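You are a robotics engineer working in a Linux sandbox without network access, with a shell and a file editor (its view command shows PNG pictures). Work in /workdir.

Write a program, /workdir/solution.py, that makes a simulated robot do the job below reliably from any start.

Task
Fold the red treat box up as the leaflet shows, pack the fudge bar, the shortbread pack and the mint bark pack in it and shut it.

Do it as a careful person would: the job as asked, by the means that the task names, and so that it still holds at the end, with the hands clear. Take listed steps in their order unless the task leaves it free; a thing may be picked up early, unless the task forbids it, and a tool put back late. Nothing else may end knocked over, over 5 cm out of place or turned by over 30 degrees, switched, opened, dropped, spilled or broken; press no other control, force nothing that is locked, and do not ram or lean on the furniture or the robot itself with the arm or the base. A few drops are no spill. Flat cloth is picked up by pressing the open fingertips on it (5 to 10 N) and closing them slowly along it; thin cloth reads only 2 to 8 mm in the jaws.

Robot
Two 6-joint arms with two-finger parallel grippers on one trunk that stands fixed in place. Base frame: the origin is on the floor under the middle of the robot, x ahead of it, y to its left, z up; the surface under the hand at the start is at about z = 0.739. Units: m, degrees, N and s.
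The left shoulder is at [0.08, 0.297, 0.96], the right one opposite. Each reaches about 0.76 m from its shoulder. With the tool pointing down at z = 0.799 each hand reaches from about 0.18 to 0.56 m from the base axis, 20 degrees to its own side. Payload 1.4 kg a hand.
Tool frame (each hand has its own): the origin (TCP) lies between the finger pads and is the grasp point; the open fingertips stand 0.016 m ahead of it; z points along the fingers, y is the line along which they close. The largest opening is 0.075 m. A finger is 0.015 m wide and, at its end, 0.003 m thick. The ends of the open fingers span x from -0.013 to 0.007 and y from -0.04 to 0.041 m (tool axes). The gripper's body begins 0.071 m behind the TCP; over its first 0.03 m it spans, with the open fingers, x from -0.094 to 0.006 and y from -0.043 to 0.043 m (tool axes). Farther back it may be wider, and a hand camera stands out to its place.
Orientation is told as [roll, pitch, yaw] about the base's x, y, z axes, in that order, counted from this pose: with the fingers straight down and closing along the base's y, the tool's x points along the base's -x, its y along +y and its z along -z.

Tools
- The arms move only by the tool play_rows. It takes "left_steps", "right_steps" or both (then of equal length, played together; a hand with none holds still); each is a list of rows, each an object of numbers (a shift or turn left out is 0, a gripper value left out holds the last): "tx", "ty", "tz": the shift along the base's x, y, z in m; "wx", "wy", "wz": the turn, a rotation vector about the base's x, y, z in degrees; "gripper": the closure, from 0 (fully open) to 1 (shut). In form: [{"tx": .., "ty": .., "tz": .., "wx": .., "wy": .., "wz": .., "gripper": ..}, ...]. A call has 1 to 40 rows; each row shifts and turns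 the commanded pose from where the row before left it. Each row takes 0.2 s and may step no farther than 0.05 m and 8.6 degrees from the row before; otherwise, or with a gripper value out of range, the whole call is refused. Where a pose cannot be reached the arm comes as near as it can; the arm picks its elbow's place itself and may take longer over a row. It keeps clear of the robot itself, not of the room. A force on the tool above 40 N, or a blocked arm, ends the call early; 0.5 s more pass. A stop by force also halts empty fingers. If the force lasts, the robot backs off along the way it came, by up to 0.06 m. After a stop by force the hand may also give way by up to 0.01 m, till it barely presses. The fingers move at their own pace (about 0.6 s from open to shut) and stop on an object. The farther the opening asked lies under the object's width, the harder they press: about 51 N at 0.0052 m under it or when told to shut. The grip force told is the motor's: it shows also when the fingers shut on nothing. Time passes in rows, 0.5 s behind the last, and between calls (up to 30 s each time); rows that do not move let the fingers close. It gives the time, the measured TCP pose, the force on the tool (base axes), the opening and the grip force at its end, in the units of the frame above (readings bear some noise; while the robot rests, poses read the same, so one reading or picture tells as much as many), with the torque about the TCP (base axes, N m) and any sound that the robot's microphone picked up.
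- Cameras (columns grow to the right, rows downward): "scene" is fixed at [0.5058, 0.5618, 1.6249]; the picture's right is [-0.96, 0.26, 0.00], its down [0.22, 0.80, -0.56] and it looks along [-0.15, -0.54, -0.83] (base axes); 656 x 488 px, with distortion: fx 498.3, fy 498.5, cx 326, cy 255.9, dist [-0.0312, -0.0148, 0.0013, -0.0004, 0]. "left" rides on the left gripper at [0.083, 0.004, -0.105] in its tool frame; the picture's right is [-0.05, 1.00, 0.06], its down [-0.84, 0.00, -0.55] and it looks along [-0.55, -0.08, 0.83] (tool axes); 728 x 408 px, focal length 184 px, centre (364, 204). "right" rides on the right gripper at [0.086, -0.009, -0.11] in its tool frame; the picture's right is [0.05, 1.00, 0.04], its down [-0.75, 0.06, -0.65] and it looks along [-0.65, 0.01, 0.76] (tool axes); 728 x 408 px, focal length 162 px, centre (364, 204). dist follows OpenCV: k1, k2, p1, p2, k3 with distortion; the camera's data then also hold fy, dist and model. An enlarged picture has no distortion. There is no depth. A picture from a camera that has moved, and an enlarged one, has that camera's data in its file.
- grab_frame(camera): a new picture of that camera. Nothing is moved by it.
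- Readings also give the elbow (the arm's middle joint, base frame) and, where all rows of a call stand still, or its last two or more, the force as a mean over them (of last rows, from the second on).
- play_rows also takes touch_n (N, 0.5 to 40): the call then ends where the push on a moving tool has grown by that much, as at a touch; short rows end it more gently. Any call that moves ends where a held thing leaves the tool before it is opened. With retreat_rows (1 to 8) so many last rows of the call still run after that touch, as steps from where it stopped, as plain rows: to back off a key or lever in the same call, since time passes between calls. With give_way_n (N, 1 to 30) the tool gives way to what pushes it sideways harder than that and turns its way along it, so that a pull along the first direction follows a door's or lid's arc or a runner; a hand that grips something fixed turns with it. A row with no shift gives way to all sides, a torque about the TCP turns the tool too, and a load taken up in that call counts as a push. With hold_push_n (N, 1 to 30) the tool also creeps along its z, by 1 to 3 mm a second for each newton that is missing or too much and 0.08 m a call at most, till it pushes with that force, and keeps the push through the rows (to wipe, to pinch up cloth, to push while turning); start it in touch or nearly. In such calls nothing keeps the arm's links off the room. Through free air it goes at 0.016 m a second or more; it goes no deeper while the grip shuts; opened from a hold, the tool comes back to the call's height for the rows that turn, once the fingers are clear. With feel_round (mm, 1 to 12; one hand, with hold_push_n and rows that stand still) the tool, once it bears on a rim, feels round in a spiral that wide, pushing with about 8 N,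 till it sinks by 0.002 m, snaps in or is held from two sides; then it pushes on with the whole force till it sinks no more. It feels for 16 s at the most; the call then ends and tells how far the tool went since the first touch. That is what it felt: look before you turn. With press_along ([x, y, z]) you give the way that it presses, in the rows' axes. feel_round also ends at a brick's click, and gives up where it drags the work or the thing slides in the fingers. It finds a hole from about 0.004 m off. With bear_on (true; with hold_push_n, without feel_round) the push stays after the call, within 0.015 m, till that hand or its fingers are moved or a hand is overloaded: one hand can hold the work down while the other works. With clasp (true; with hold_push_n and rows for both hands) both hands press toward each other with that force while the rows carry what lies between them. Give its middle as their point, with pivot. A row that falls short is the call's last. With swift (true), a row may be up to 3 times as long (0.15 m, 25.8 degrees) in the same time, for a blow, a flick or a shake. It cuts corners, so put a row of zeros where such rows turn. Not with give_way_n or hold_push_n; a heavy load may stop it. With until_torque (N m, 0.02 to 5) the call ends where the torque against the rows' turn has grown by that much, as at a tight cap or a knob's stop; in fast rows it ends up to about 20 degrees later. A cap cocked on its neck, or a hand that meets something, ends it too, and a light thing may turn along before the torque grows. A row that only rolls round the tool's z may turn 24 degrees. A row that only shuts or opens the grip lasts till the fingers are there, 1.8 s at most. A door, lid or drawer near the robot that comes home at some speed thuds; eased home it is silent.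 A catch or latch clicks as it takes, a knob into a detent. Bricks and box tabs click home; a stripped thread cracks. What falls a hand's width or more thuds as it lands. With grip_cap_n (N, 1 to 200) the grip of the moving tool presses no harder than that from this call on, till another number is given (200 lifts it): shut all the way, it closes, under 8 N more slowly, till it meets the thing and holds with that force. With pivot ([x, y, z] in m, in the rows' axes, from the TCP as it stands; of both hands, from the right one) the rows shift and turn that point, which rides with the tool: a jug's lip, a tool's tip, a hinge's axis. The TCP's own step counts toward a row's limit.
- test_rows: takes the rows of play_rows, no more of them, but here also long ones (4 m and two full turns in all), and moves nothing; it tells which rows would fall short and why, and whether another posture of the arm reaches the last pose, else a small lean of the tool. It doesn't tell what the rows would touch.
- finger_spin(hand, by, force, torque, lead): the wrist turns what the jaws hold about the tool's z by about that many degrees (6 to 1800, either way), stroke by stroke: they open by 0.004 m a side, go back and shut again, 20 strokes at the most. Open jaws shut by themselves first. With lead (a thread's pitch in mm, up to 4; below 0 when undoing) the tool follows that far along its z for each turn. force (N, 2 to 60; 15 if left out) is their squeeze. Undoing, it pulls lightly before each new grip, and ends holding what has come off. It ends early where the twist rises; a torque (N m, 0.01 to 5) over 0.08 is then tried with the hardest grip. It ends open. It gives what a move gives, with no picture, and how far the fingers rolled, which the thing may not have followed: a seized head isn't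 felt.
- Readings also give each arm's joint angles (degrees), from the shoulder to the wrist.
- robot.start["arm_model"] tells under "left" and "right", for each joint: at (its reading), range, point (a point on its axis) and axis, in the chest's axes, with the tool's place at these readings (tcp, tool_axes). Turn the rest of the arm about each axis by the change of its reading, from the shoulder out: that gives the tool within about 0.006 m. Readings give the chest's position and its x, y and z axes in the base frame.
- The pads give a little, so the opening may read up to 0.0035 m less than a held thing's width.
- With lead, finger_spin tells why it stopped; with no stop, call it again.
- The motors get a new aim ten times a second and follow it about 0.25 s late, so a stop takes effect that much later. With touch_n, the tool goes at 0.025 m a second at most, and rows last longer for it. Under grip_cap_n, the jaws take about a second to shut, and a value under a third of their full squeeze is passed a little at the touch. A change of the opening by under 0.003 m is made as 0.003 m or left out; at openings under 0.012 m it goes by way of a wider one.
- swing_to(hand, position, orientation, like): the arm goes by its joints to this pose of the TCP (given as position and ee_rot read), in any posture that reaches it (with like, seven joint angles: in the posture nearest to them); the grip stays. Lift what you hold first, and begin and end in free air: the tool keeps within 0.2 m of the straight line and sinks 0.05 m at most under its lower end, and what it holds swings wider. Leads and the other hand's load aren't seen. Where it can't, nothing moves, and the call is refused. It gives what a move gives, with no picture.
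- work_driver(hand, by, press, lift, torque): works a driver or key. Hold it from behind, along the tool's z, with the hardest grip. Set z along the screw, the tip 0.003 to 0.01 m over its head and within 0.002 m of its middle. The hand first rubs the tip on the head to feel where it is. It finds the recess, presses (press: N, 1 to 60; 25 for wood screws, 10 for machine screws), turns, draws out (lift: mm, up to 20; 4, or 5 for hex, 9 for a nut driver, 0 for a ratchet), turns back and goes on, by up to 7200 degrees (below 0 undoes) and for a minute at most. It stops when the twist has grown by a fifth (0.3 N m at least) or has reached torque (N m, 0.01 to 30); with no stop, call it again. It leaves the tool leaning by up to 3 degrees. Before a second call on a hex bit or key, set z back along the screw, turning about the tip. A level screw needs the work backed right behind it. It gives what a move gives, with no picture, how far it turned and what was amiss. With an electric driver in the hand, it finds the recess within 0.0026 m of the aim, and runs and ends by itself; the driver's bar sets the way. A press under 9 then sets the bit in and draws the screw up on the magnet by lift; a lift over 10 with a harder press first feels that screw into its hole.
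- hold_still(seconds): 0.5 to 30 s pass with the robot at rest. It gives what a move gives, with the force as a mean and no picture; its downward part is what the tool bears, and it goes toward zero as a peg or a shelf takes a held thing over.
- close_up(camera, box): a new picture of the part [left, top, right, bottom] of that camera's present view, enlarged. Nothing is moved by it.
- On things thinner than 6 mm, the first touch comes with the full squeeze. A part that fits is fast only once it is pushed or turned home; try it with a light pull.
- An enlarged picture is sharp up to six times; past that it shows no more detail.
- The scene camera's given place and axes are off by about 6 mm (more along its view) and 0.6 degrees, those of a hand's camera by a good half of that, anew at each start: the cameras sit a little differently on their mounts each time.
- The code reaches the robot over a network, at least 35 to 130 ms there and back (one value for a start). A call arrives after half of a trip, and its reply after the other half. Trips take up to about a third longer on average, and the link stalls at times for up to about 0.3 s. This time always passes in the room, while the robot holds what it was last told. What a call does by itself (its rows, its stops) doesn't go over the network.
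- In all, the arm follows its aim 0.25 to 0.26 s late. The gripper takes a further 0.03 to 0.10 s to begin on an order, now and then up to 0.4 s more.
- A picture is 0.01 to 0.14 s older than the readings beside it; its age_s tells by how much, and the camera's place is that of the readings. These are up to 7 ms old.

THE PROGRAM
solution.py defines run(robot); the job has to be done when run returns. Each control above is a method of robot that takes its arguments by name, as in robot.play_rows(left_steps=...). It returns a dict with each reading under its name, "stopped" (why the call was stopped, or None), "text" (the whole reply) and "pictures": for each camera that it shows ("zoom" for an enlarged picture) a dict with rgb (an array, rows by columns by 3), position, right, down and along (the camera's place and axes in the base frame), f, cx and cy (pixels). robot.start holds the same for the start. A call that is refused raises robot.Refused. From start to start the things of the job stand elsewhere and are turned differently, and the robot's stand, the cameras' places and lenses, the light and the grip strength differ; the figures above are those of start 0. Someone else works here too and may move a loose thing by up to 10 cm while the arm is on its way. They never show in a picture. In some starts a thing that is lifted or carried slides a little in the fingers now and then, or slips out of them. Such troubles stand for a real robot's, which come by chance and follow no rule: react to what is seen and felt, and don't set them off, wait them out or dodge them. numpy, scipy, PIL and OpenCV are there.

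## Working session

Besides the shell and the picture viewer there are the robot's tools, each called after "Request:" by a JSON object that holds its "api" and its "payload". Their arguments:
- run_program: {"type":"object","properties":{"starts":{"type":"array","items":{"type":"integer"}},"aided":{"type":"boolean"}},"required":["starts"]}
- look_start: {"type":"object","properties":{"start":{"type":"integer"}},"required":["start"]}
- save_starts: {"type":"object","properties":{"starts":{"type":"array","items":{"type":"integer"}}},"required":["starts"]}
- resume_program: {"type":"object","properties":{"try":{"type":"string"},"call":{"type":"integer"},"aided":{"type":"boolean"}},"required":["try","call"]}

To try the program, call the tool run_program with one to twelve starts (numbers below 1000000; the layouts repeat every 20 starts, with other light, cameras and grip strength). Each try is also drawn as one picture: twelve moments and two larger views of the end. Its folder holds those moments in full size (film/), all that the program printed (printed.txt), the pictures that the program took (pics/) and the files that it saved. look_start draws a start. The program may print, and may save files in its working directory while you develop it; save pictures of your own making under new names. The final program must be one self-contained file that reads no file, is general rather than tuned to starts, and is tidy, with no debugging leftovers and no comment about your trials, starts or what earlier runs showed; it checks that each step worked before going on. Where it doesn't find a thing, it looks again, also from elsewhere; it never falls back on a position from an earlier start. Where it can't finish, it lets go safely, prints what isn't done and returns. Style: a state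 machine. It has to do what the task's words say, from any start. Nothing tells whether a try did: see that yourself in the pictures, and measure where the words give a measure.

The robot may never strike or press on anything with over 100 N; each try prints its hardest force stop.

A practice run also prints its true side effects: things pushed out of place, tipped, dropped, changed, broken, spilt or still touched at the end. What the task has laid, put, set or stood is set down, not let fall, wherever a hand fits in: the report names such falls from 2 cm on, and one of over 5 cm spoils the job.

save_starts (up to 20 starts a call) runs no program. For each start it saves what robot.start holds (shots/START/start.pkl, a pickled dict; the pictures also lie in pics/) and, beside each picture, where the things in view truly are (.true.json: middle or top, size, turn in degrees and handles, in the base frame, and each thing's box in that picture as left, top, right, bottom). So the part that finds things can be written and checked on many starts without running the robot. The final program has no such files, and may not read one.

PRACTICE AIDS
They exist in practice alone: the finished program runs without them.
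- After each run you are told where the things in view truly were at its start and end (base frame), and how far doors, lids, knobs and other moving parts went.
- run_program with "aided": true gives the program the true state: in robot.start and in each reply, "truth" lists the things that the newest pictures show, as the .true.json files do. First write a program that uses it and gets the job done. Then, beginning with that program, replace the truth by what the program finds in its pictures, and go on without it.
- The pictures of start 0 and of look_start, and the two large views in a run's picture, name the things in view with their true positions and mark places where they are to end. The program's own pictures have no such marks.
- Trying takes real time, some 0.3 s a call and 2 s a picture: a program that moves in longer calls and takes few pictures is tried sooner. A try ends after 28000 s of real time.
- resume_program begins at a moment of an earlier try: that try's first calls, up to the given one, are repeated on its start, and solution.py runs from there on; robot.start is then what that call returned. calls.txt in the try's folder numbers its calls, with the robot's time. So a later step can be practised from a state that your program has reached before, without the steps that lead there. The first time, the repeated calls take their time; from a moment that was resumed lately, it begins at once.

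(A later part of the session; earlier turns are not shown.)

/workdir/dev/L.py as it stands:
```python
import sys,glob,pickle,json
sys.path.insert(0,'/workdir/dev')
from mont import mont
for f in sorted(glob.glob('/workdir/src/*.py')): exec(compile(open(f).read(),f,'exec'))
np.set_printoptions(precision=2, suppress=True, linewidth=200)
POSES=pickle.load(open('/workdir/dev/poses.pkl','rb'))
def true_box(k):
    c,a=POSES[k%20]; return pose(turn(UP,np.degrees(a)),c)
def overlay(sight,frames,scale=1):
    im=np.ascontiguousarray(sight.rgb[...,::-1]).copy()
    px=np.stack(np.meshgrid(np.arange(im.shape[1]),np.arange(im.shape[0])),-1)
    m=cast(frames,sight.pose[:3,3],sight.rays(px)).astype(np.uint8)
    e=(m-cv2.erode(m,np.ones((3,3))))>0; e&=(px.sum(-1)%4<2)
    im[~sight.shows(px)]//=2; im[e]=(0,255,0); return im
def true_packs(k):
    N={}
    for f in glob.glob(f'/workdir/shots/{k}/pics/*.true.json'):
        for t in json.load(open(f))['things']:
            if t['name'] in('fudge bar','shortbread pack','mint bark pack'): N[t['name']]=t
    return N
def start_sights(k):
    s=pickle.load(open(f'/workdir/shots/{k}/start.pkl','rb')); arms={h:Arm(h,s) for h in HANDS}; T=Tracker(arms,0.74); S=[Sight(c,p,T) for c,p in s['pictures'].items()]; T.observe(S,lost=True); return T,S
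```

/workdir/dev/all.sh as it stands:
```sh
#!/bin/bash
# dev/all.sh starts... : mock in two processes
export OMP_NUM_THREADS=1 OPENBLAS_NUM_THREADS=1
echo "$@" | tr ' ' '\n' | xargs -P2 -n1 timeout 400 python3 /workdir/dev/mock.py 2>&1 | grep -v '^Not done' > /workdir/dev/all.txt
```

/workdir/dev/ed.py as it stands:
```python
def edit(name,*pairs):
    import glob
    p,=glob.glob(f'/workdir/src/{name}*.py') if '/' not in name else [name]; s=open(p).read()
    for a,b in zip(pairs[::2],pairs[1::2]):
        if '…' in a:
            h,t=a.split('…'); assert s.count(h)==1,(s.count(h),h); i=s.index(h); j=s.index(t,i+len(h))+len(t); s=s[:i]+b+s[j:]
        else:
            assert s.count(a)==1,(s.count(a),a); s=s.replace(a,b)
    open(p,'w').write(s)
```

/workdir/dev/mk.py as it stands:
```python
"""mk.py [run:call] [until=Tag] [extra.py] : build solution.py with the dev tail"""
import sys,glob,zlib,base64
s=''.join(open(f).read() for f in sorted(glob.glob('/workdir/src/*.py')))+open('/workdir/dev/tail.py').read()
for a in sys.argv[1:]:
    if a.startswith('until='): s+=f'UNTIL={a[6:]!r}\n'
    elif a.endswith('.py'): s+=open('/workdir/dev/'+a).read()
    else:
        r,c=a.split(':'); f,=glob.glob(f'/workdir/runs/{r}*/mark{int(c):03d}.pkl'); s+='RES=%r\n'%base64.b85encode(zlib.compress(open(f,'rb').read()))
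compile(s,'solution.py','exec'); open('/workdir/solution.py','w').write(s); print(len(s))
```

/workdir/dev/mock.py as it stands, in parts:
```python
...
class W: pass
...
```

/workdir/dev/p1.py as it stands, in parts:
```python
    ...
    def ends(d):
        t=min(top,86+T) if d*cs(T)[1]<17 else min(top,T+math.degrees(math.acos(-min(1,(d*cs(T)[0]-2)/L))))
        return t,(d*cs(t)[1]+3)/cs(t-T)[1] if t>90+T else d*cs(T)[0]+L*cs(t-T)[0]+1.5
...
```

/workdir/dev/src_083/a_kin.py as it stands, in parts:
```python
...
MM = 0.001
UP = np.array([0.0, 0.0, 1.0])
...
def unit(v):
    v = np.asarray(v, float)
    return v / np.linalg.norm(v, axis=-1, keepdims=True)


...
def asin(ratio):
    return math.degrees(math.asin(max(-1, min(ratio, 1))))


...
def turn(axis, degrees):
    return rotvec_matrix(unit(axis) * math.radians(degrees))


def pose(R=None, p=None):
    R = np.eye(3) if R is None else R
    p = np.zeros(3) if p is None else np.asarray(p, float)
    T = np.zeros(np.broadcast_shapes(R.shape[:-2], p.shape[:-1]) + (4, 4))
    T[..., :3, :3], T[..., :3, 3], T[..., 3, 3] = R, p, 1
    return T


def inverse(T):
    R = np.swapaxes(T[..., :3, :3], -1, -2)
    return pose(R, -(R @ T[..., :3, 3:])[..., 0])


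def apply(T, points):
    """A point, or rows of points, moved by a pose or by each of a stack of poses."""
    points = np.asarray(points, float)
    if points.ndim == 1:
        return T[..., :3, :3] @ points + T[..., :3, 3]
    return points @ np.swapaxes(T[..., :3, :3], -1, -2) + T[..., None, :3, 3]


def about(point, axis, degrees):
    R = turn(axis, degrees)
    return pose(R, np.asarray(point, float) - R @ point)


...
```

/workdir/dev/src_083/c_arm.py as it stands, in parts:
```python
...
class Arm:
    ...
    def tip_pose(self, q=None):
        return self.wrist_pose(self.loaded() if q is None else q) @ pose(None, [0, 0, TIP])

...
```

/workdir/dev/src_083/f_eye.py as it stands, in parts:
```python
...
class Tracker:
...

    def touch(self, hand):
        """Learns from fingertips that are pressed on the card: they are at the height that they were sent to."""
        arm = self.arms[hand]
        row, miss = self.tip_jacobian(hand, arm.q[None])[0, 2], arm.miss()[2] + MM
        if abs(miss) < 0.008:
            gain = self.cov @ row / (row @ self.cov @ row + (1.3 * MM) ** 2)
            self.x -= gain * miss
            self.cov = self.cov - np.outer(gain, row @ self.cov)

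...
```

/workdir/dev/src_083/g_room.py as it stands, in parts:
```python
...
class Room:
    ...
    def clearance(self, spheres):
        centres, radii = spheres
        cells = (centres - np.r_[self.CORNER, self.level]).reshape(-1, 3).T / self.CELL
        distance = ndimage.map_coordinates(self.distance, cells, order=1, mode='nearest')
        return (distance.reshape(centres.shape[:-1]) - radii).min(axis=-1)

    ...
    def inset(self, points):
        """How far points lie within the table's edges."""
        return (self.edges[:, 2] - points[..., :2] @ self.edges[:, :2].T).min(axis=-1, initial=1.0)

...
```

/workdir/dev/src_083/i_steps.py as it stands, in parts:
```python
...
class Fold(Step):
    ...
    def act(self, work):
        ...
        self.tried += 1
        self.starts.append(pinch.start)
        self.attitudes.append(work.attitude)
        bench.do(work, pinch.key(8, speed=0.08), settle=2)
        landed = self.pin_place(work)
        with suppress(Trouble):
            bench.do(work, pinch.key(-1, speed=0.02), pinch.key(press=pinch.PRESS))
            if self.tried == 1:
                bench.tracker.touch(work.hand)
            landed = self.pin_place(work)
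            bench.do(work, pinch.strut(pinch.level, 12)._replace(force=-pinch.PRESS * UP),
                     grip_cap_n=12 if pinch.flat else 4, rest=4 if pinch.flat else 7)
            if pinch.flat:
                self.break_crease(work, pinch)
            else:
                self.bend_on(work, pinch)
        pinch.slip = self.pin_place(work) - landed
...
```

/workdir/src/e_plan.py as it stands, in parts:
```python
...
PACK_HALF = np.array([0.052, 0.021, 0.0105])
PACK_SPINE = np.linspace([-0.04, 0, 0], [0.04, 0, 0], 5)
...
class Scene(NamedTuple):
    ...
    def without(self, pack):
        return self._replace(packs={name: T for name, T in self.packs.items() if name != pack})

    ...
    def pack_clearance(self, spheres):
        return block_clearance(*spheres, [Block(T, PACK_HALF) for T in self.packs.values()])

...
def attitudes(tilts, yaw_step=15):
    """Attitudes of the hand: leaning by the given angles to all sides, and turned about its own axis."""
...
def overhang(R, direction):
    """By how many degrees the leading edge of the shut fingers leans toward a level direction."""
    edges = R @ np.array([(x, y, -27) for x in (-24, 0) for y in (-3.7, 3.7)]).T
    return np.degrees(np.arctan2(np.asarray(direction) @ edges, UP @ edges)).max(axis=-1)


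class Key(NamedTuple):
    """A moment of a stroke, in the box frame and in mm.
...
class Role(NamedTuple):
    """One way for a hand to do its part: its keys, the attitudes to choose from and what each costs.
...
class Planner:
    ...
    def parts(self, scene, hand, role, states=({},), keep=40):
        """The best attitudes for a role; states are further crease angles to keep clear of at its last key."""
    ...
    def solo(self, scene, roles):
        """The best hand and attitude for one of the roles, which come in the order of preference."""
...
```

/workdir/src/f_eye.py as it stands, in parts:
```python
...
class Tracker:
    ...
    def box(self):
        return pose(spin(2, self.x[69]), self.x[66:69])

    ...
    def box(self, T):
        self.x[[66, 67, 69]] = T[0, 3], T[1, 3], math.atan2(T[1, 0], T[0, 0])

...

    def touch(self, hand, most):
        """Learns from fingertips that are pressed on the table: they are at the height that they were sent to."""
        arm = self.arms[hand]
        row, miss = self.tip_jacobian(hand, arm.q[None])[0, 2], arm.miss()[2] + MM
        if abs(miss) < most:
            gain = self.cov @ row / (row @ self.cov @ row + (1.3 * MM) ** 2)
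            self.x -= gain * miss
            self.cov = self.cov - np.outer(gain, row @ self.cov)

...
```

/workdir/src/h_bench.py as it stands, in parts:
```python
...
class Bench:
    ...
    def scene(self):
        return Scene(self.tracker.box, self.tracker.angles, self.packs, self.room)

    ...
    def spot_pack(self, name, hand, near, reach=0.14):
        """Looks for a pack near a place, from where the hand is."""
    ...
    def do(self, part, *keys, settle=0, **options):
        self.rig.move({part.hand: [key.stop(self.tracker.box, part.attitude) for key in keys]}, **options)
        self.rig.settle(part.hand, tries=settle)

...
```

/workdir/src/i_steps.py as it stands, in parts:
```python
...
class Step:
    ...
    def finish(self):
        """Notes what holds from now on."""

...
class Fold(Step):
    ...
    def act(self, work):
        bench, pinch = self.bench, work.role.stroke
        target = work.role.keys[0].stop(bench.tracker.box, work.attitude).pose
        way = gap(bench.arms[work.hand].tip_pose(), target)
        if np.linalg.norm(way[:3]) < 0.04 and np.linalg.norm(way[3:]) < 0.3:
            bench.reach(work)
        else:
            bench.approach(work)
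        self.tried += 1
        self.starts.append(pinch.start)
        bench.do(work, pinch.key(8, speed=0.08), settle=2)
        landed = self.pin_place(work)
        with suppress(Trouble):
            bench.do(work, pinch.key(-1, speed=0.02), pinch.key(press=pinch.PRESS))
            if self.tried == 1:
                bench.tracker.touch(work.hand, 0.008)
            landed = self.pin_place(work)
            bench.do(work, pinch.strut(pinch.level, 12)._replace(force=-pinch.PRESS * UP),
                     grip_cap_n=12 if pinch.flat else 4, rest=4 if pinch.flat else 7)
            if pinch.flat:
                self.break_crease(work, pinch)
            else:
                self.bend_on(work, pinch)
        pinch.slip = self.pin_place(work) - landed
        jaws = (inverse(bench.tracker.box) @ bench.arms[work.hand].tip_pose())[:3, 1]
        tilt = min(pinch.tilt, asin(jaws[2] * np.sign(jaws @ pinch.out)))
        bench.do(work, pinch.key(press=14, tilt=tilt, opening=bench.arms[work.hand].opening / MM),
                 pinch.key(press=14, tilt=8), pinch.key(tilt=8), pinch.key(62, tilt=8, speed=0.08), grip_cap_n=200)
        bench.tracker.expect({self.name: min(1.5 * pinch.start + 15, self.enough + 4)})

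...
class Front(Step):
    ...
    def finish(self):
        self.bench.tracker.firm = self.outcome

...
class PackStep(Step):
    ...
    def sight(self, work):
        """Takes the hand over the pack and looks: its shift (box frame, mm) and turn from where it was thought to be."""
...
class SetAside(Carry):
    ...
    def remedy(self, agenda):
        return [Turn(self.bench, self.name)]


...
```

```bash
cd /workdir && cut -c1-200 runs/084*/out.txt; cat dev/all.txt
```

```text
MARK 633 Pack:sp
why [('left', '(295 253 75)', '(0 20 20 20 15)', '(-130 325 85 281 53)'), ('right', '(295 253 75)', '(0 20 20 20 16)', '(-162 318 72 282 -23)')]
RE SetAside:sp 0s
MARK 633 SetAside:sp
why [('left', '(300 283 75)', '(0 20 20 20 20)', '(-63 384 72 266 35)'), ('right', '(300 283 75)', '(0 20 20 20 20)', '(-149 293 73 266 37)'), ('left', '(290 224 75)', '(0 20 20 20 18)', '(-79 361 72 
RE Turn:sp SetAside:sp 0s
MARK 633 Turn:sp
ACT 633 t1097 Turn:sp L(240 273 75)z(64 -8 -77)x(-76 10 -64)-11
pack 639 sp 1.03 (687 208 79) err (11 9 1) true (691 205 79)
do 641 L(314 328 8) e(0 0 -3) F(-2 0 3) B(386 -40 0) be+=84 be-=86 back=33 side+=89 side-=89 lid=7 top=87 inner=92 wing+=93 wing-=90 front=89 flap=54
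do 642 L(312 327 2) e(-1 -1 -1) F(-9 0 9)
do 646 L(312 328 8) e(-1 0 -2) F(3 -1 2)
do 649 L(260 258 11) e(1 -4 2) F(6 -1 0) fe+=90
do 650 L(248 277 71) e(1 1 -7) F(-2 -1 -4)
pack 652 sp 0.81 (678 178 92) err (6 10 3) true (687 182 90)
MARK 652 SetAside:sp
why [('left', '(289 258 75)', '(0 20 20 20 18)', '(-107 348 72 273 -5)'), ('right', '(289 258 75)', '(0 20 20 20 19)', '(-143 301 73 273 11)'), ('left', '(292 198 75)', '(0 20 20 20 13)', '(-134 308 8
RE Turn:sp SetAside:sp 0s
MARK 652 Turn:sp
ACT 652 t1123 Turn:sp L(234 235 75)z(63 -11 -77)x(-75 13 -64)-10
pack 656 sp 0.99 (680 184 93) err (12 8 4) true (687 182 90)
do 658 L(290 304 6) e(-2 -1 -5) F(-13 0 3)
do 659 L(287 304 -2) e(-5 -2 -5) F(-5 1 8)
do 663 L(292 307 11) e(0 1 1) F(-8 1 3)
do 666 L(254 228 10) e(1 -1 1) F(0 1 -1)
do 667 L(238 241 73) e(-1 0 -5) F(-2 0 -4)
pack 669 sp 0.73 (682 163 96) err (9 6 2) true (687 164 96)
MARK 669 SetAside:sp
why [('left', '(290 242 75)', '(0 20 20 20 15)', '(-125 319 81 285 23)'), ('right', '(290 242 75)', '(0 20 20 20 17)', '(-145 307 73 285 2)'), ('left', '(299 183 75)', '(0 20 20 20 12)', '(-149 314 84
RE Turn:sp SetAside:sp 0s
MARK 669 Turn:sp
ACT 669 t1143 Turn:sp L(237 215 75)z(59 -25 -77)x(-70 30 -64)-10
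pack 673 sp 1.07 (682 159 96) err (5 6 2) true (687 164 96)
do 675 L(287 280 7) e(-1 1 -4) F(-13 0 2)
do 676 L(283 280 -2) e(-5 1 -4) F(3 0 8)
do 680 L(285 278 8) e(-2 0 -2) F(-7 0 3)
do 683 L(256 197 11) e(1 -2 1) F(-5 0 3)
do 684 L(239 210 71) e(-1 0 -6) F(-3 -1 -4)
pack 686 sp 0.69 (678 139 101) err (16 8 -2) true (689 135 104)
MARK 686 SetAside:sp
PRINT Cannot move the shortbread pack aside: no hand can reach it.
why [('left', '(285 218 75)', '(0 20 20 20 13)', '(-125 344 85 264 35)'), ('right', '(285 218 75)', '(0 20 20 20 14)', '(-136 328 72 299 -24)'), ('left', '(298 160 75)', '(0 20 20 20 10)', '(-145 342 
MARK 686 Pack:sp
why [('left', '(292 189 75)', '(0 20 20 20 9)', '(-69 383 72 229 66)'), ('right', '(292 189 75)', '(0 20 20 20 9)', '(-184 300 72 333 -26)')]
RE 49s
why [('left', '(292 189 75)', '(0 20 20 20 9)', '(-69 383 72 229 66)'), ('right', '(292 189 75)', '(0 20 20 20 9)', '(-184 300 72 333 -26)')]
RE SetAside:sp 0s
MARK 686 SetAside:sp
why [('left', '(285 218 75)', '(0 20 20 20 13)', '(-125 344 85 264 35)'), ('right', '(285 218 75)', '(0 20 20 20 14)', '(-136 328 72 299 -24)'), ('left', '(298 160 75)', '(0 20 20 20 10)', '(-145 342 
RE Turn:sp SetAside:sp 0s
MARK 686 Turn:sp
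ACT 686 t1163 Turn:sp L(234 187 75)z(58 -27 -77)x(-69 33 -64)-12
pack 690 sp 1.07 (680 139 104) err (16 6 2) true (689 135 104)
do 692 L(283 257 8) e(1 -1 -3) F(-14 1 3)
do 693 L(277 257 -2) e(-4 -1 -4) F(1 2 8)
do 697 L(280 260 8) e(-2 2 -1) F(-9 0 2)
do 700 L(254 177 7) e(-1 1 -3) F(12 -3 -4)
do 701 L(239 186 72) e(1 1 -6) F(-2 1 -4)
pack 703 sp 0.63 (682 116 112) err (19 1 0) true (690 109 113)
MARK 703 SetAside:sp
ACT 703 t1212 SetAside:sp L(123 342 92)z(51 -54 -67)x(-46 49 -74)-8
pack 707 sp 0.77 (682 122 113) err (24 -1 1) true (690 109 113)
do 710 L(296 185 8) e(4 1 2) F(7 -1 -2) o72/0
do 711 L(295 185 7) e(3 0 2) F(7 -2 -1) o41/7
do 712 L(289 187 67) e(-3 2 -13) F(-1 -1 -5) o41/6
do 717 L(126 341 16) e(-2 -1 -2) F(-5 1 0) o41/6
do 718 L(130 342 8) e(1 0 3) F(-5 0 6) o41/5
do 719 L(129 342 7) e(1 -1 1) F(-3 -1 4) o48/0
do 720 L(130 341 88) e(2 -2 1) F(-1 1 -4) o48/0
pack 722 sp 0.84 (551 293 -2) err (6 -2 -180) true (552 297 179)
MARK 722 Pack:sp
ACT 722 t1242 Pack:sp L(0 8 92)z(17 0 -98)x(-98 1 -17)-0
pack 726 sp 1.13 (551 295 -2) err (6 -4 -180) true (552 297 179)
do 729 L(161 340 1) e(-1 -1 -2) F(-4 -1 -2) o65/0
do 730 L(161 340 1) e(-1 -1 -2) F(3 0 1) o41/5
do 731 L(159 340 71) e(-3 -1 -7) F(-1 0 -5) o41/5
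look 735 sl 0.90 (384 -40 0) 0s
do 738 L(-1 9 14) e(-2 1 -2) F(-4 3 0) o41/5 fe-=90
do 739 L(-2 8 5) e(-3 0 -1) F(1 0 3) o41/5
do 740 L(-1 8 4) e(-2 0 -1) F(-2 1 2) o48/0
do 741 L(1 8 81) e(0 0 -4) F(0 0 -3) o48/0
pack 743 sp 1.20 (387 -34 -1) err (-3 2 179) true (386 -32 180)
MARK 743 Pack:fb
13 OK 70s r4197 c430 p212 (382 -120 -5) Fold:s+R0 [RE SetAs:fb Drag:(395 -35 0) 14s] SetAs:fbL2 Drag:R0 Fold:s-R1,R2 Ear:fe+R2 Ear:fe-R0 Fold:iR1 Front:R0 Ear:be+L2 Ear:be-L1 Fold:w+L0 Fold:w-L0 Fold:fL0 Lift:L0 Stand:L7 Pack:mbpR0 [RE SetAs:sp 0s] [RE Turn:sp SetAs:sp 0s] Turn:spL8 SetAs:spL15 [RE SetAs:mbp SetAs:sp 1s] SetAs:mbpR1 SetAs:spL1 Pack:spL0 [RE SetAs:fb 0s] SetAs:fbL0,L1,L2,L3,L4 [RE SetAs:sp SetAs:fb 1s] SetAs:spR2 SetAs:fbL0 Pack:fbL0 Shut:L0
```

```bash
cd /workdir && cat > /tmp/e.py <<'EOF'
from ed import edit
edit('f',"if abs(miss) < most:","if abs(miss) < 0.008:","def touch(self, hand, most):","def touch(self, hand):","pressed on the table: they","pressed on the card: they")
edit('i',"bench.tracker.touch(work.hand, 0.008)","bench.tracker.touch(work.hand)",
'''class Turn(PackStep):…class Carry(PackStep):''','''class Hook(PackStep):
    """Far out, the jaws only fit round a pack that points at the arm: a fingertip behind it draws one end near."""
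    optional = True
    ATTITUDES = attitudes((0, 15, 28, 38, 45, 50, 54))

    def __init__(self, bench, name):
        super().__init__(bench, f'draw the {name} nearer', name)

    def done(self):
        return self.tried > 0

    def plan(self, scene):
        T, rest, roles = inverse(scene.box) @ scene.packs[self.name], scene.without(self.name), []
        to_arm = min((apply(inverse(scene.box), arm.chain.root) - T[:3, 3] for arm in self.bench.arms.values()), key=np.linalg.norm)
        to_arm = unit(to_arm * [1, 1, 0])
        ways = np.c_[to_arm, np.cross(UP, to_arm), UP] @ self.ATTITUDES
        ways = ways[overhang(ways, to_arm) < 62]
        for end in (T, T @ pose(turn(UP, 180))):
            skew = math.degrees(math.atan2(to_arm @ end[:3, 1], to_arm @ end[:3, 0]))
            if not 15 < abs(skew) < 115:
                continue
            stations = [end @ about([-0.08, 0, 0], UP, angle) for angle in np.linspace(0, np.clip(skew, -55, 55), 5)]

            def key(station, off, height=6, push=0.0, speed=0.06):
                at = apply(station, np.array([35, -(21 + off) * np.sign(skew), 0]) * MM) / MM - 11 * to_arm
                return Key((*at[:2], height), force=push * (station[:3, 1] * np.sign(skew) - UP), speed=speed)
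            keys = [key(end, 0, 70), key(end, 10, 25), key(end, 10), *(key(station, 2, 6, 0.7, 0.03) for station in stations),
                    key(stations[-1], 15), key(stations[-1], 15, 75)]
            spine = apply(scene.box @ stations[-1], PACK_SPINE), PACK_HALF[1]
            cramped = 0.02 - min(scene.room.clearance(spine), scene.room.inset(spine[0]).min(), rest.pack_clearance(spine), 0.02)
            roles.append(Role(keys, ways, np.maximum(overhang(ways, to_arm), 0) / 10 + 3 * (1 + ways[:, 2, 2]) + abs(skew) / 10 + 200 * cramped))
        return self.bench.planner.solo(rest, sorted(roles, key=lambda role: role.cost.min()))

    def act(self, work):
        bench, (shift, _) = self.bench, self.sight(work)
        keys = [key._replace(at=key.at + shift) for key in work.role.keys]
        bench.do(work, *keys[1:3], settle=2)
        bench.do(work, *keys[3:-2], rest=1)
        bench.do(work, *keys[-2:])
        bench.spot_pack(self.name, work.hand, bench.arms[work.hand].tip_pose()[:3, 3])

    def remedy(self, agenda):
        return []


class Carry(PackStep):''',
"return [Turn(self.bench, self.name)]","return [Hook(self.bench, self.name)]")
edit('/workdir/dev/mock.py',"""    if isinstance(st,Turn) and st.tried:…x*0.053)
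""","""    if isinstance(st,Hook) and st.tried:
        K=W.job.parts[0].role.keys; a,b=unit(K[3].force*[1,1,0]),unit(K[-3].force*[1,1,0]); ang=asin(np.cross(a,b)[2]); x=np.cross(a,UP)*np.sign(ang)
        B=self.tracker.box; T=inverse(B)@W.packs[name]; W.packs[name]=B@about(T[:3,3]-0.08*x,UP,ang*0.9)@T
""")
EOF
PYTHONPATH=dev python3 /tmp/e.py && python3 dev/mk.py 081_start7:633 until=Pack:fb && (dev/all.sh 13 10 > /dev/null 2>&1 &)
```

```text
191333
```

Request:
{"api": "resume_program", "payload": {"try": "081_start7", "call": 633, "aided": true}}

```text
start 7: the program ran to its end; ended at 1253 s after 91 calls; force stops 0; side effects: none; picture: runs/085_start7/film.png
truly, at the start (base frame, m): red treat box middle [0.323, -0.112, 0.736], turned -33.0 degrees; fudge bar middle [0.367, 0.24, 0.745], turned -141.0 degrees; red treat box inside top [0.324, -0.11, 0.738], turned -33.0 degrees; shortbread pack middle [0.691, 0.205, 0.745], turned 79.0 degrees; mint bark pack middle [0.268, -0.46, 0.745], turned 151.0 degrees; red treat box left back ear middle [0.293, 0.046, 0.736], turned to 0.0 degrees (shut 90.0, open 0.0); red treat box right side middle [0.416, -0.172, 0.736], turned to 0.0 degrees (shut 90.0, open 0.0); red treat box right front ear middle [0.352, -0.271, 0.736], turned to -0.0 degrees (shut 90.0, open 0.0); red treat box front wall middle [0.26, -0.209, 0.736], turned to -0.0 degrees (shut 90.0, open 0.0); red treat box left side middle [0.23, -0.051, 0.736], turned to 0.0 degrees (shut 90.0, open 0.0); red treat box wall top middle [0.244, -0.232, 0.736], turned to -0.0 degrees (shut 90.0, open 0.0); red treat box back wall middle [0.387, -0.014, 0.736], turned to -0.0 degrees (shut 90.0, open 0.0); red treat box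 left lid wing middle [0.364, 0.137, 0.736], turned to 0.0 degrees (shut 90.0, open 0.0); red treat box inner wall middle [0.229, -0.255, 0.736], turned to 0.0 degrees (shut 90.0, open 0.0); red treat box right back ear middle [0.479, -0.075, 0.736], turned to 0.0 degrees (shut 90.0, open 0.0); red treat box lid middle [0.447, 0.079, 0.736], turned to 0.0 degrees (shut 90.0, open 0.0)
truly, at the end (base frame, m): red treat box middle [0.386, -0.04, 0.736], turned 0.0 degrees; fudge bar middle [0.38, 0.412, 0.745], turned -160.0 degrees; red treat box inside top [0.386, -0.038, 0.738], turned 0.0 degrees; shortbread pack middle [0.385, -0.032, 0.748], turned 1.0 degrees; mint bark pack middle [0.391, 0.018, 0.748], turned 178.0 degrees; red treat box wall top middle [0.386, -0.128, 0.785], turned to 87.0 degrees (shut 90.0, open 0.0); red treat box left side middle [0.299, -0.04, 0.761], turned to 89.0 degrees (shut 90.0, open 0.0); red treat box right side middle [0.473, -0.04, 0.761], turned to 89.1 degrees (shut 90.0, open 0.0); red treat box inner wall middle [0.386, -0.125, 0.761], turned to 92.2 degrees (shut 90.0, open 0.0); red treat box front wall middle [0.386, -0.132, 0.761], turned to 89.4 degrees (shut 90.0, open 0.0); red treat box left back ear middle [0.327, 0.05, 0.761], turned to 86.1 degrees (shut 90.0, open 0.0); red treat box right back ear middle [0.445, 0.051, 0.761], turned to 83.9 degrees (shut 90.0, open 0.0); red treat box left front ear middle [0.329, -0.128, 0.761], turned to 89.6 degrees (shut 90.0, open 0.0); red treat box back wall middle [0.386, 0.072, 0.75], turned to 33.0 degrees (shut 90.0, open 0.0); red treat box lid middle [0.386, 0.159, 0.819], turned to 7.4 degrees (shut 90.0, open 0.0); red treat box left lid wing middle [0.304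, 0.149, 0.836], turned to 89.8 degrees (shut 90.0, open 0.0)
truly, parts that move: red treat box left back ear turns from 90 (shut) to 0 (open) degrees: 0 at the start, 0 to 86.1 on the way, 86.1 at the end; red treat box right side turns from 90 (shut) to 0 (open) degrees: 0 at the start, 0 to 89.1 on the way, 89.1 at the end; red treat box right front ear turns from 90 (shut) to 0 (open) degrees: -0 at the start, -0 to -0 on the way, -0 at the end; red treat box front wall turns from 90 (shut) to 0 (open) degrees: -0 at the start, -0 to 89.4 on the way, 89.4 at the end; red treat box left side turns from 90 (shut) to 0 (open) degrees: 0 at the start, 0 to 89 on the way, 89 at the end; red treat box wall top turns from 90 (shut) to 0 (open) degrees: -0 at the start, -0 to 87 on the way, 87 at the end; red treat box back wall turns from 90 (shut) to 0 (open) degrees: -0 at the start, -0 to 33 on the way, 33 at the end; red treat box left lid wing turns from 90 (shut) to 0 (open) degrees: 0 at the start, 0 to 89.8 on the way, 89.8 at the end
Setback in act: a hand fell short of its path.
```

```bash
cd /workdir && grep -v ^why runs/085*/out.txt | cut -c1-200 ; sleep 60; cat dev/all.txt
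```

```text
MARK 633 Pack:sp
RE SetAside:sp 0s
MARK 633 SetAside:sp
RE Hook:sp SetAside:sp 0s
MARK 633 Hook:sp
ACT 633 t1097 Hook:sp L(230 249 75)z(61 -8 -79)x(-13 -99 0)-14
pack 639 sp 1.07 (685 192 78) err (-5 7 0) true (691 205 79)
ACT 639 t1108 Hook:sp L(238 269 75)z(55 -44 -71)x(26 90 -35)-15
pack 643 sp 1.03 (687 210 79) err (13 9 1) true (691 205 79)
ACT 643 t1116 Hook:sp L(234 255 75)z(61 -7 -79)x(-12 -99 0)-14
pack 647 sp 1.06 (687 194 79) err (-3 6 1) true (691 205 79)
ACT 647 t1125 Hook:sp L(240 270 75)z(55 -44 -71)x(46 87 -18)-15
pack 651 sp 0.96 (689 208 78) err (11 7 1) true (691 205 79)
ACT 651 t1135 Hook:sp L(236 254 75)z(61 -8 -79)x(-12 -99 0)-15
pack 655 sp 1.02 (687 198 78) err (1 7 1) true (691 205 79)
do 656 L(333 207 6) e(-1 0 0) F(-16 2 3) B(386 -40 0) be+=84 be-=86 back=33 side+=89 side-=89 lid=7 top=87 inner=92 wing+=93 wing-=90 front=89 flap=54
do 657 L(228 258 1) e(-1 2 -5) F(8 -2 -3)
do 658 L(235 243 71) e(0 -1 -4) F(-1 0 -3)
pack 660 sp 0.92 (581 246 79) err (-6 5 1) true (584 259 80)
MARK 660 SetAside:sp
ACT 660 t1154 SetAside:sp L(140 336 92)z(21 61 -77)x(-25 -72 -64)-4
pack 664 sp 0.97 (581 246 80) err (-6 5 1) true (584 259 80)
do 667 L(191 298 1) e(-2 0 -3) F(9 -2 -4) o72/0
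do 668 L(192 298 2) e(-2 0 -3) F(5 -2 0) o41/7
NOTE ['stopped in row 7 (left hand): the held thing left the tool; the commanded pose is now the measured one']
do 669 L(192 299 67) e(0 0 0) F(3 0 0) o16/0
PRINT Setback in act: a hand fell short of its path.
look 682 slr 0.95 (384 -40 0) 0s
pack 682 sp 1.10 (576 255 71) err (-4 2 1) true (580 259 71)
ACT 682 t1190 SetAside:sp L(144 331 92)z(16 47 -87)x(-27 -82 -50)-3
pack 688 sp 1.05 (580 261 71) err (3 0 1) true (580 259 71)
do 691 L(200 304 6) e(4 -2 2) F(10 -2 -2) o66/0
do 692 L(196 305 6) e(0 -1 2) F(10 -1 1) o41/4
do 693 L(193 307 67) e(-3 1 -12) F(-2 2 -5) o41/5
do 698 L(145 332 14) e(-3 1 -3) F(-3 0 -2) o41/5
do 699 L(142 332 5) e(-6 1 1) F(-3 0 4) o41/5
do 700 L(143 332 3) e(-5 1 -1) F(-2 0 3) o48/0
do 701 L(150 331 83) e(2 1 -3) F(-2 0 -4) o48/0
pack 703 sp 1.06 (523 291 -2) err (0 -1 0) true (524 292 -1)
MARK 703 Pack:sp
ACT 703 t1224 Pack:sp L(0 8 92)z(17 0 -98)x(-98 3 -17)-0
pack 707 sp 1.04 (523 291 -2) err (0 -1 -1) true (524 292 -1)
do 710 L(138 332 1) e(0 1 -2) F(-5 0 0) o65/0
do 711 L(138 332 1) e(-1 1 -2) F(-5 0 0) o41/6
do 712 L(136 332 72) e(-3 1 -6) F(-2 0 -4) o41/6
look 716 sl 0.90 (384 -40 0) 0s
do 719 L(0 7 17) e(-1 -1 0) F(-5 4 -2) o41/6 fe-=90
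do 720 L(-1 10 5) e(-3 2 0) F(0 0 3) o41/5
do 721 L(-1 8 4) e(-2 0 -1) F(-1 1 3) o48/0
do 722 L(2 7 80) e(1 -1 -5) F(-1 1 -4) o48/0
pack 724 sp 1.22 (384 -34 0) err (1 -1 -1) true (385 -32 1)
MARK 724 Pack:fb
10 OK 56s r4160 c426 p212 (423 54 151) Fold:s+R1 [RE Drag:(382 35 180) 13s] Drag:L0 Fold:s-L1,L0 Ear:fe+L1 Ear:fe-L1 Fold:iL1 Front:L0 Ear:be+R1 Ear:be-R1 Fold:w+R1,R0 Fold:w-R0 Fold:fR0 Lift:R0 Stand:R7 [RE SetAs:mbp 0s] [RE Hook:mbp SetAs:mbp 0s] Hook:mbpL11 SetAs:mbpL3 Pack:mbpL0 [RE SetAs:sp 0s] SetAs:spR0 [RE SetAs:mbp SetAs:sp 1s] SetAs:mbpL1 SetAs:spR0 Pack:spR0 [RE SetAs:fb 0s] SetAs:fbL0,L1,L2,L3 [RE SetAs:sp SetAs:fb 1s] SetAs:spL3 SetAs:fbL2 Pack:fbL0 Shut:R0
13 OK 59s r4215 c428 p212 (382 -120 -5) Fold:s+R0 [RE SetAs:fb Drag:(395 -35 0) 12s] SetAs:fbL2 Drag:R0 Fold:s-R1,R2 Ear:fe+R2 Ear:fe-R0 Fold:iR1 Front:R0 Ear:be+L2 Ear:be-L1 Fold:w+L0 Fold:w-L0 Fold:fL0 Lift:L0 Stand:L7 Pack:mbpR0 [RE SetAs:sp 0s] [RE Hook:sp SetAs:sp 0s] Hook:spR17 SetAs:spL4 [RE SetAs:mbp SetAs:sp 1s] SetAs:mbpR1 SetAs:spL1 Pack:spL0 [RE SetAs:fb 0s] SetAs:fbL0,L1,L2,L3,L4 [RE SetAs:sp SetAs:fb 1s] SetAs:spR2 SetAs:fbL0 Pack:fbL0 Shut:L0
```

```bash
cd /workdir && cat > /tmp/e.py <<'EOF'
from ed import edit
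edit('j',"        self.agenda.pop(0)\n","        self.agenda.pop(0).finish()\n")
edit('i',"if np.linalg.norm(shift) > 12 or abs(twist) > 5:","if np.linalg.norm(shift) > min(12 + 8 * self.troubles, 25) or abs(twist) > 5:",
'''"""Far out, the jaws only fit round a pack that points at the arm: a fingertip behind it draws one end near."""''',
'''"""Draws a pack that lies too far out for the jaws nearer, with the shut fingers behind one of its ends."""''',
'''        for end in (T, T @ pose(turn(UP, 180))):…200 * cramped))
''','''        pull = T[:3, 1] * np.sign(T[:3, 1] @ to_arm)
        spine = apply(scene.box @ pose(None, 0.11 * pull) @ T, PACK_SPINE), PACK_HALF[1]
        way = 110 if min(scene.room.clearance(spine), scene.room.inset(spine[0]).min()) > 0 else 60
        for along in (33, -33):
            at = T[:3, 3] / MM * [1, 1, 0] + along * T[:3, 0] - 21 * pull - 11 * to_arm
            keys = [Key(at + drawn * pull + height * UP, force=push * (pull - UP), speed=0.04) for drawn, height, push in (
                (0, 70, 0), (-10, 25, 0), (-10, 6, 0), (0, 6, 0.6), (way, 6, 0.6), (way - 12, 8, 0), (way - 12, 75, 0))]
            cost = np.maximum(overhang(ways, to_arm), 0) / 10 + 3 * (1 + ways[:, 2, 2]) + (33 - along * T[:3, 0] @ to_arm) / 10
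            roles.append(Role(keys, ways, cost))
''',
"bench.do(work, *keys[3:-2], rest=1)\n        bench.do(work, *keys[-2:])\n        bench.spot","bench.do(work, *keys[3:5], rest=1)\n        bench.do(work, *keys[5:])\n        bench.spot")
EOF
PYTHONPATH=dev python3 /tmp/e.py && python3 dev/mk.py && dev/all.sh 13 10 7 4; cat dev/all.txt
```

```text
129231
Cannot move the mint bark pack aside: no hand can reach it.
Cannot move the mint bark pack aside: no hand can reach it.
Cannot pack the mint bark pack: no hand can reach it.
10 FAIL 57s r3129 c288 p160 (423 54 151) Fold:s+R1 [RE Drag:(382 35 180) 9s] Drag:L0 Fold:s-L1,L0 Ear:fe+L1 Ear:fe-L1 Fold:iL1 Front:L0 Ear:be+R1 Ear:be-R1 Fold:w+R1,R0 Fold:w-R0 Fold:fR0 Lift:R0 Stand:R7 [RE SetAs:mbp 0s] [RE Hook:mbp SetAs:mbp 0s] Hook:mbpL7 [RE Hook:mbp SetAs:mbp 0s],L7 [RE Hook:mbp SetAs:mbp 0s],L7 [RE  32s] [RE SetAs:mbp 0s] [RE Hook:mbp SetAs:mbp 0s],L7 [RE Hook:mbp SetAs:mbp 0s],L7 [RE Hook:mbp SetAs:mbp 0s],L7
Cannot move the shortbread pack aside: no hand can reach it.
Cannot move the shortbread pack aside: no hand can reach it.
Cannot pack the shortbread pack: no hand can reach it.
13 FAIL 63s r3217 c307 p170 (382 -120 -5) Fold:s+R0 [RE SetAs:fb Drag:(395 -35 0) 8s] SetAs:fbL2 Drag:R0 Fold:s-R1,R2 Ear:fe+R2 Ear:fe-R0 Fold:iR1 Front:R0 Ear:be+L2 Ear:be-L1 Fold:w+L0 Fold:w-L0 Fold:fL0 Lift:L0 Stand:L7 Pack:mbpR0 [RE SetAs:sp 0s] [RE Hook:sp SetAs:sp 0s] Hook:spR7 [RE Hook:sp SetAs:sp 0s],R7 [RE Hook:sp SetAs:sp 0s],R7 [RE  39s] [RE SetAs:sp 0s] [RE Hook:sp SetAs:sp 0s],R7 [RE Hook:sp SetAs:sp 0s],R7 [RE Hook:sp SetAs:sp 0s],R7
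4 OK 26s r3352 c328 p170 (261 228 -176) [RE  0s] Fold:s-L26 [RE Shove:(321 232 -176) 0s] Shove:L0 Fold:s-L0,L6 [RE SetAs:fb Drag:(395 10 180) 10s] SetAs:fbR3 Drag:L1 Fold:s+R1,L1,L2 Ear:fe+L0 Ear:fe-L1 Fold:iL1 Front:L1 Ear:be+R2 Ear:be-R1 Fold:w+R0 Fold:w-R0 Fold:fR0 Lift:R0 Stand:R7 Pack:mbpL0 Pack:spL0 Pack:fbR7 Shut:R0
Cannot move the shortbread pack aside: no hand can reach it.
Cannot move the shortbread pack aside: no hand can reach it.
Cannot pack the shortbread pack: no hand can reach it.
7 FAIL 69s r3188 c317 p176 (316 -109 -33) Fold:s+R0 [RE SetAs:fb Drag:(395 -10 0) 9s] SetAs:fbL1 Drag:R1 Fold:s-R2,R1,R2 Ear:fe+R1 Ear:fe-R0 Fold:iR1 Front:R0 Ear:be+L2 Ear:be-L2 Fold:w+L0 Fold:w-L0 Fold:fL0 Lift:L0 Stand:L7 [RE SetAs:mbp 0s] SetAs:mbpR1 Pack:mbpR0 [RE SetAs:sp 0s] [RE Hook:sp SetAs:sp 0s] Hook:spL8 [RE Hook:sp SetAs:sp 0s],L8 [RE Hook:sp SetAs:sp 0s],L8 [RE  43s] [RE SetAs:sp 0s] [RE Hook:sp SetAs:sp 0s],L8 [RE Hook:sp SetAs:sp 0s],L8 [RE Hook:sp SetAs:sp 0s],L8
```

```bash
cd /workdir && cat > /tmp/e.py <<'EOF'
from ed import edit
edit('/workdir/dev/mock.py',"""        K=W.job.parts[0].role.keys; a,b=…ang*0.9)@T
""","""        K=W.job.parts[0].role.keys; W.packs[name]=pose(None,self.tracker.box[:3,:3]@(K[4].at-K[3].at)*MM*0.9)@W.packs[name]
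""")
EOF
PYTHONPATH=dev python3 /tmp/e.py && python3 dev/mk.py
```

```text
129231
```

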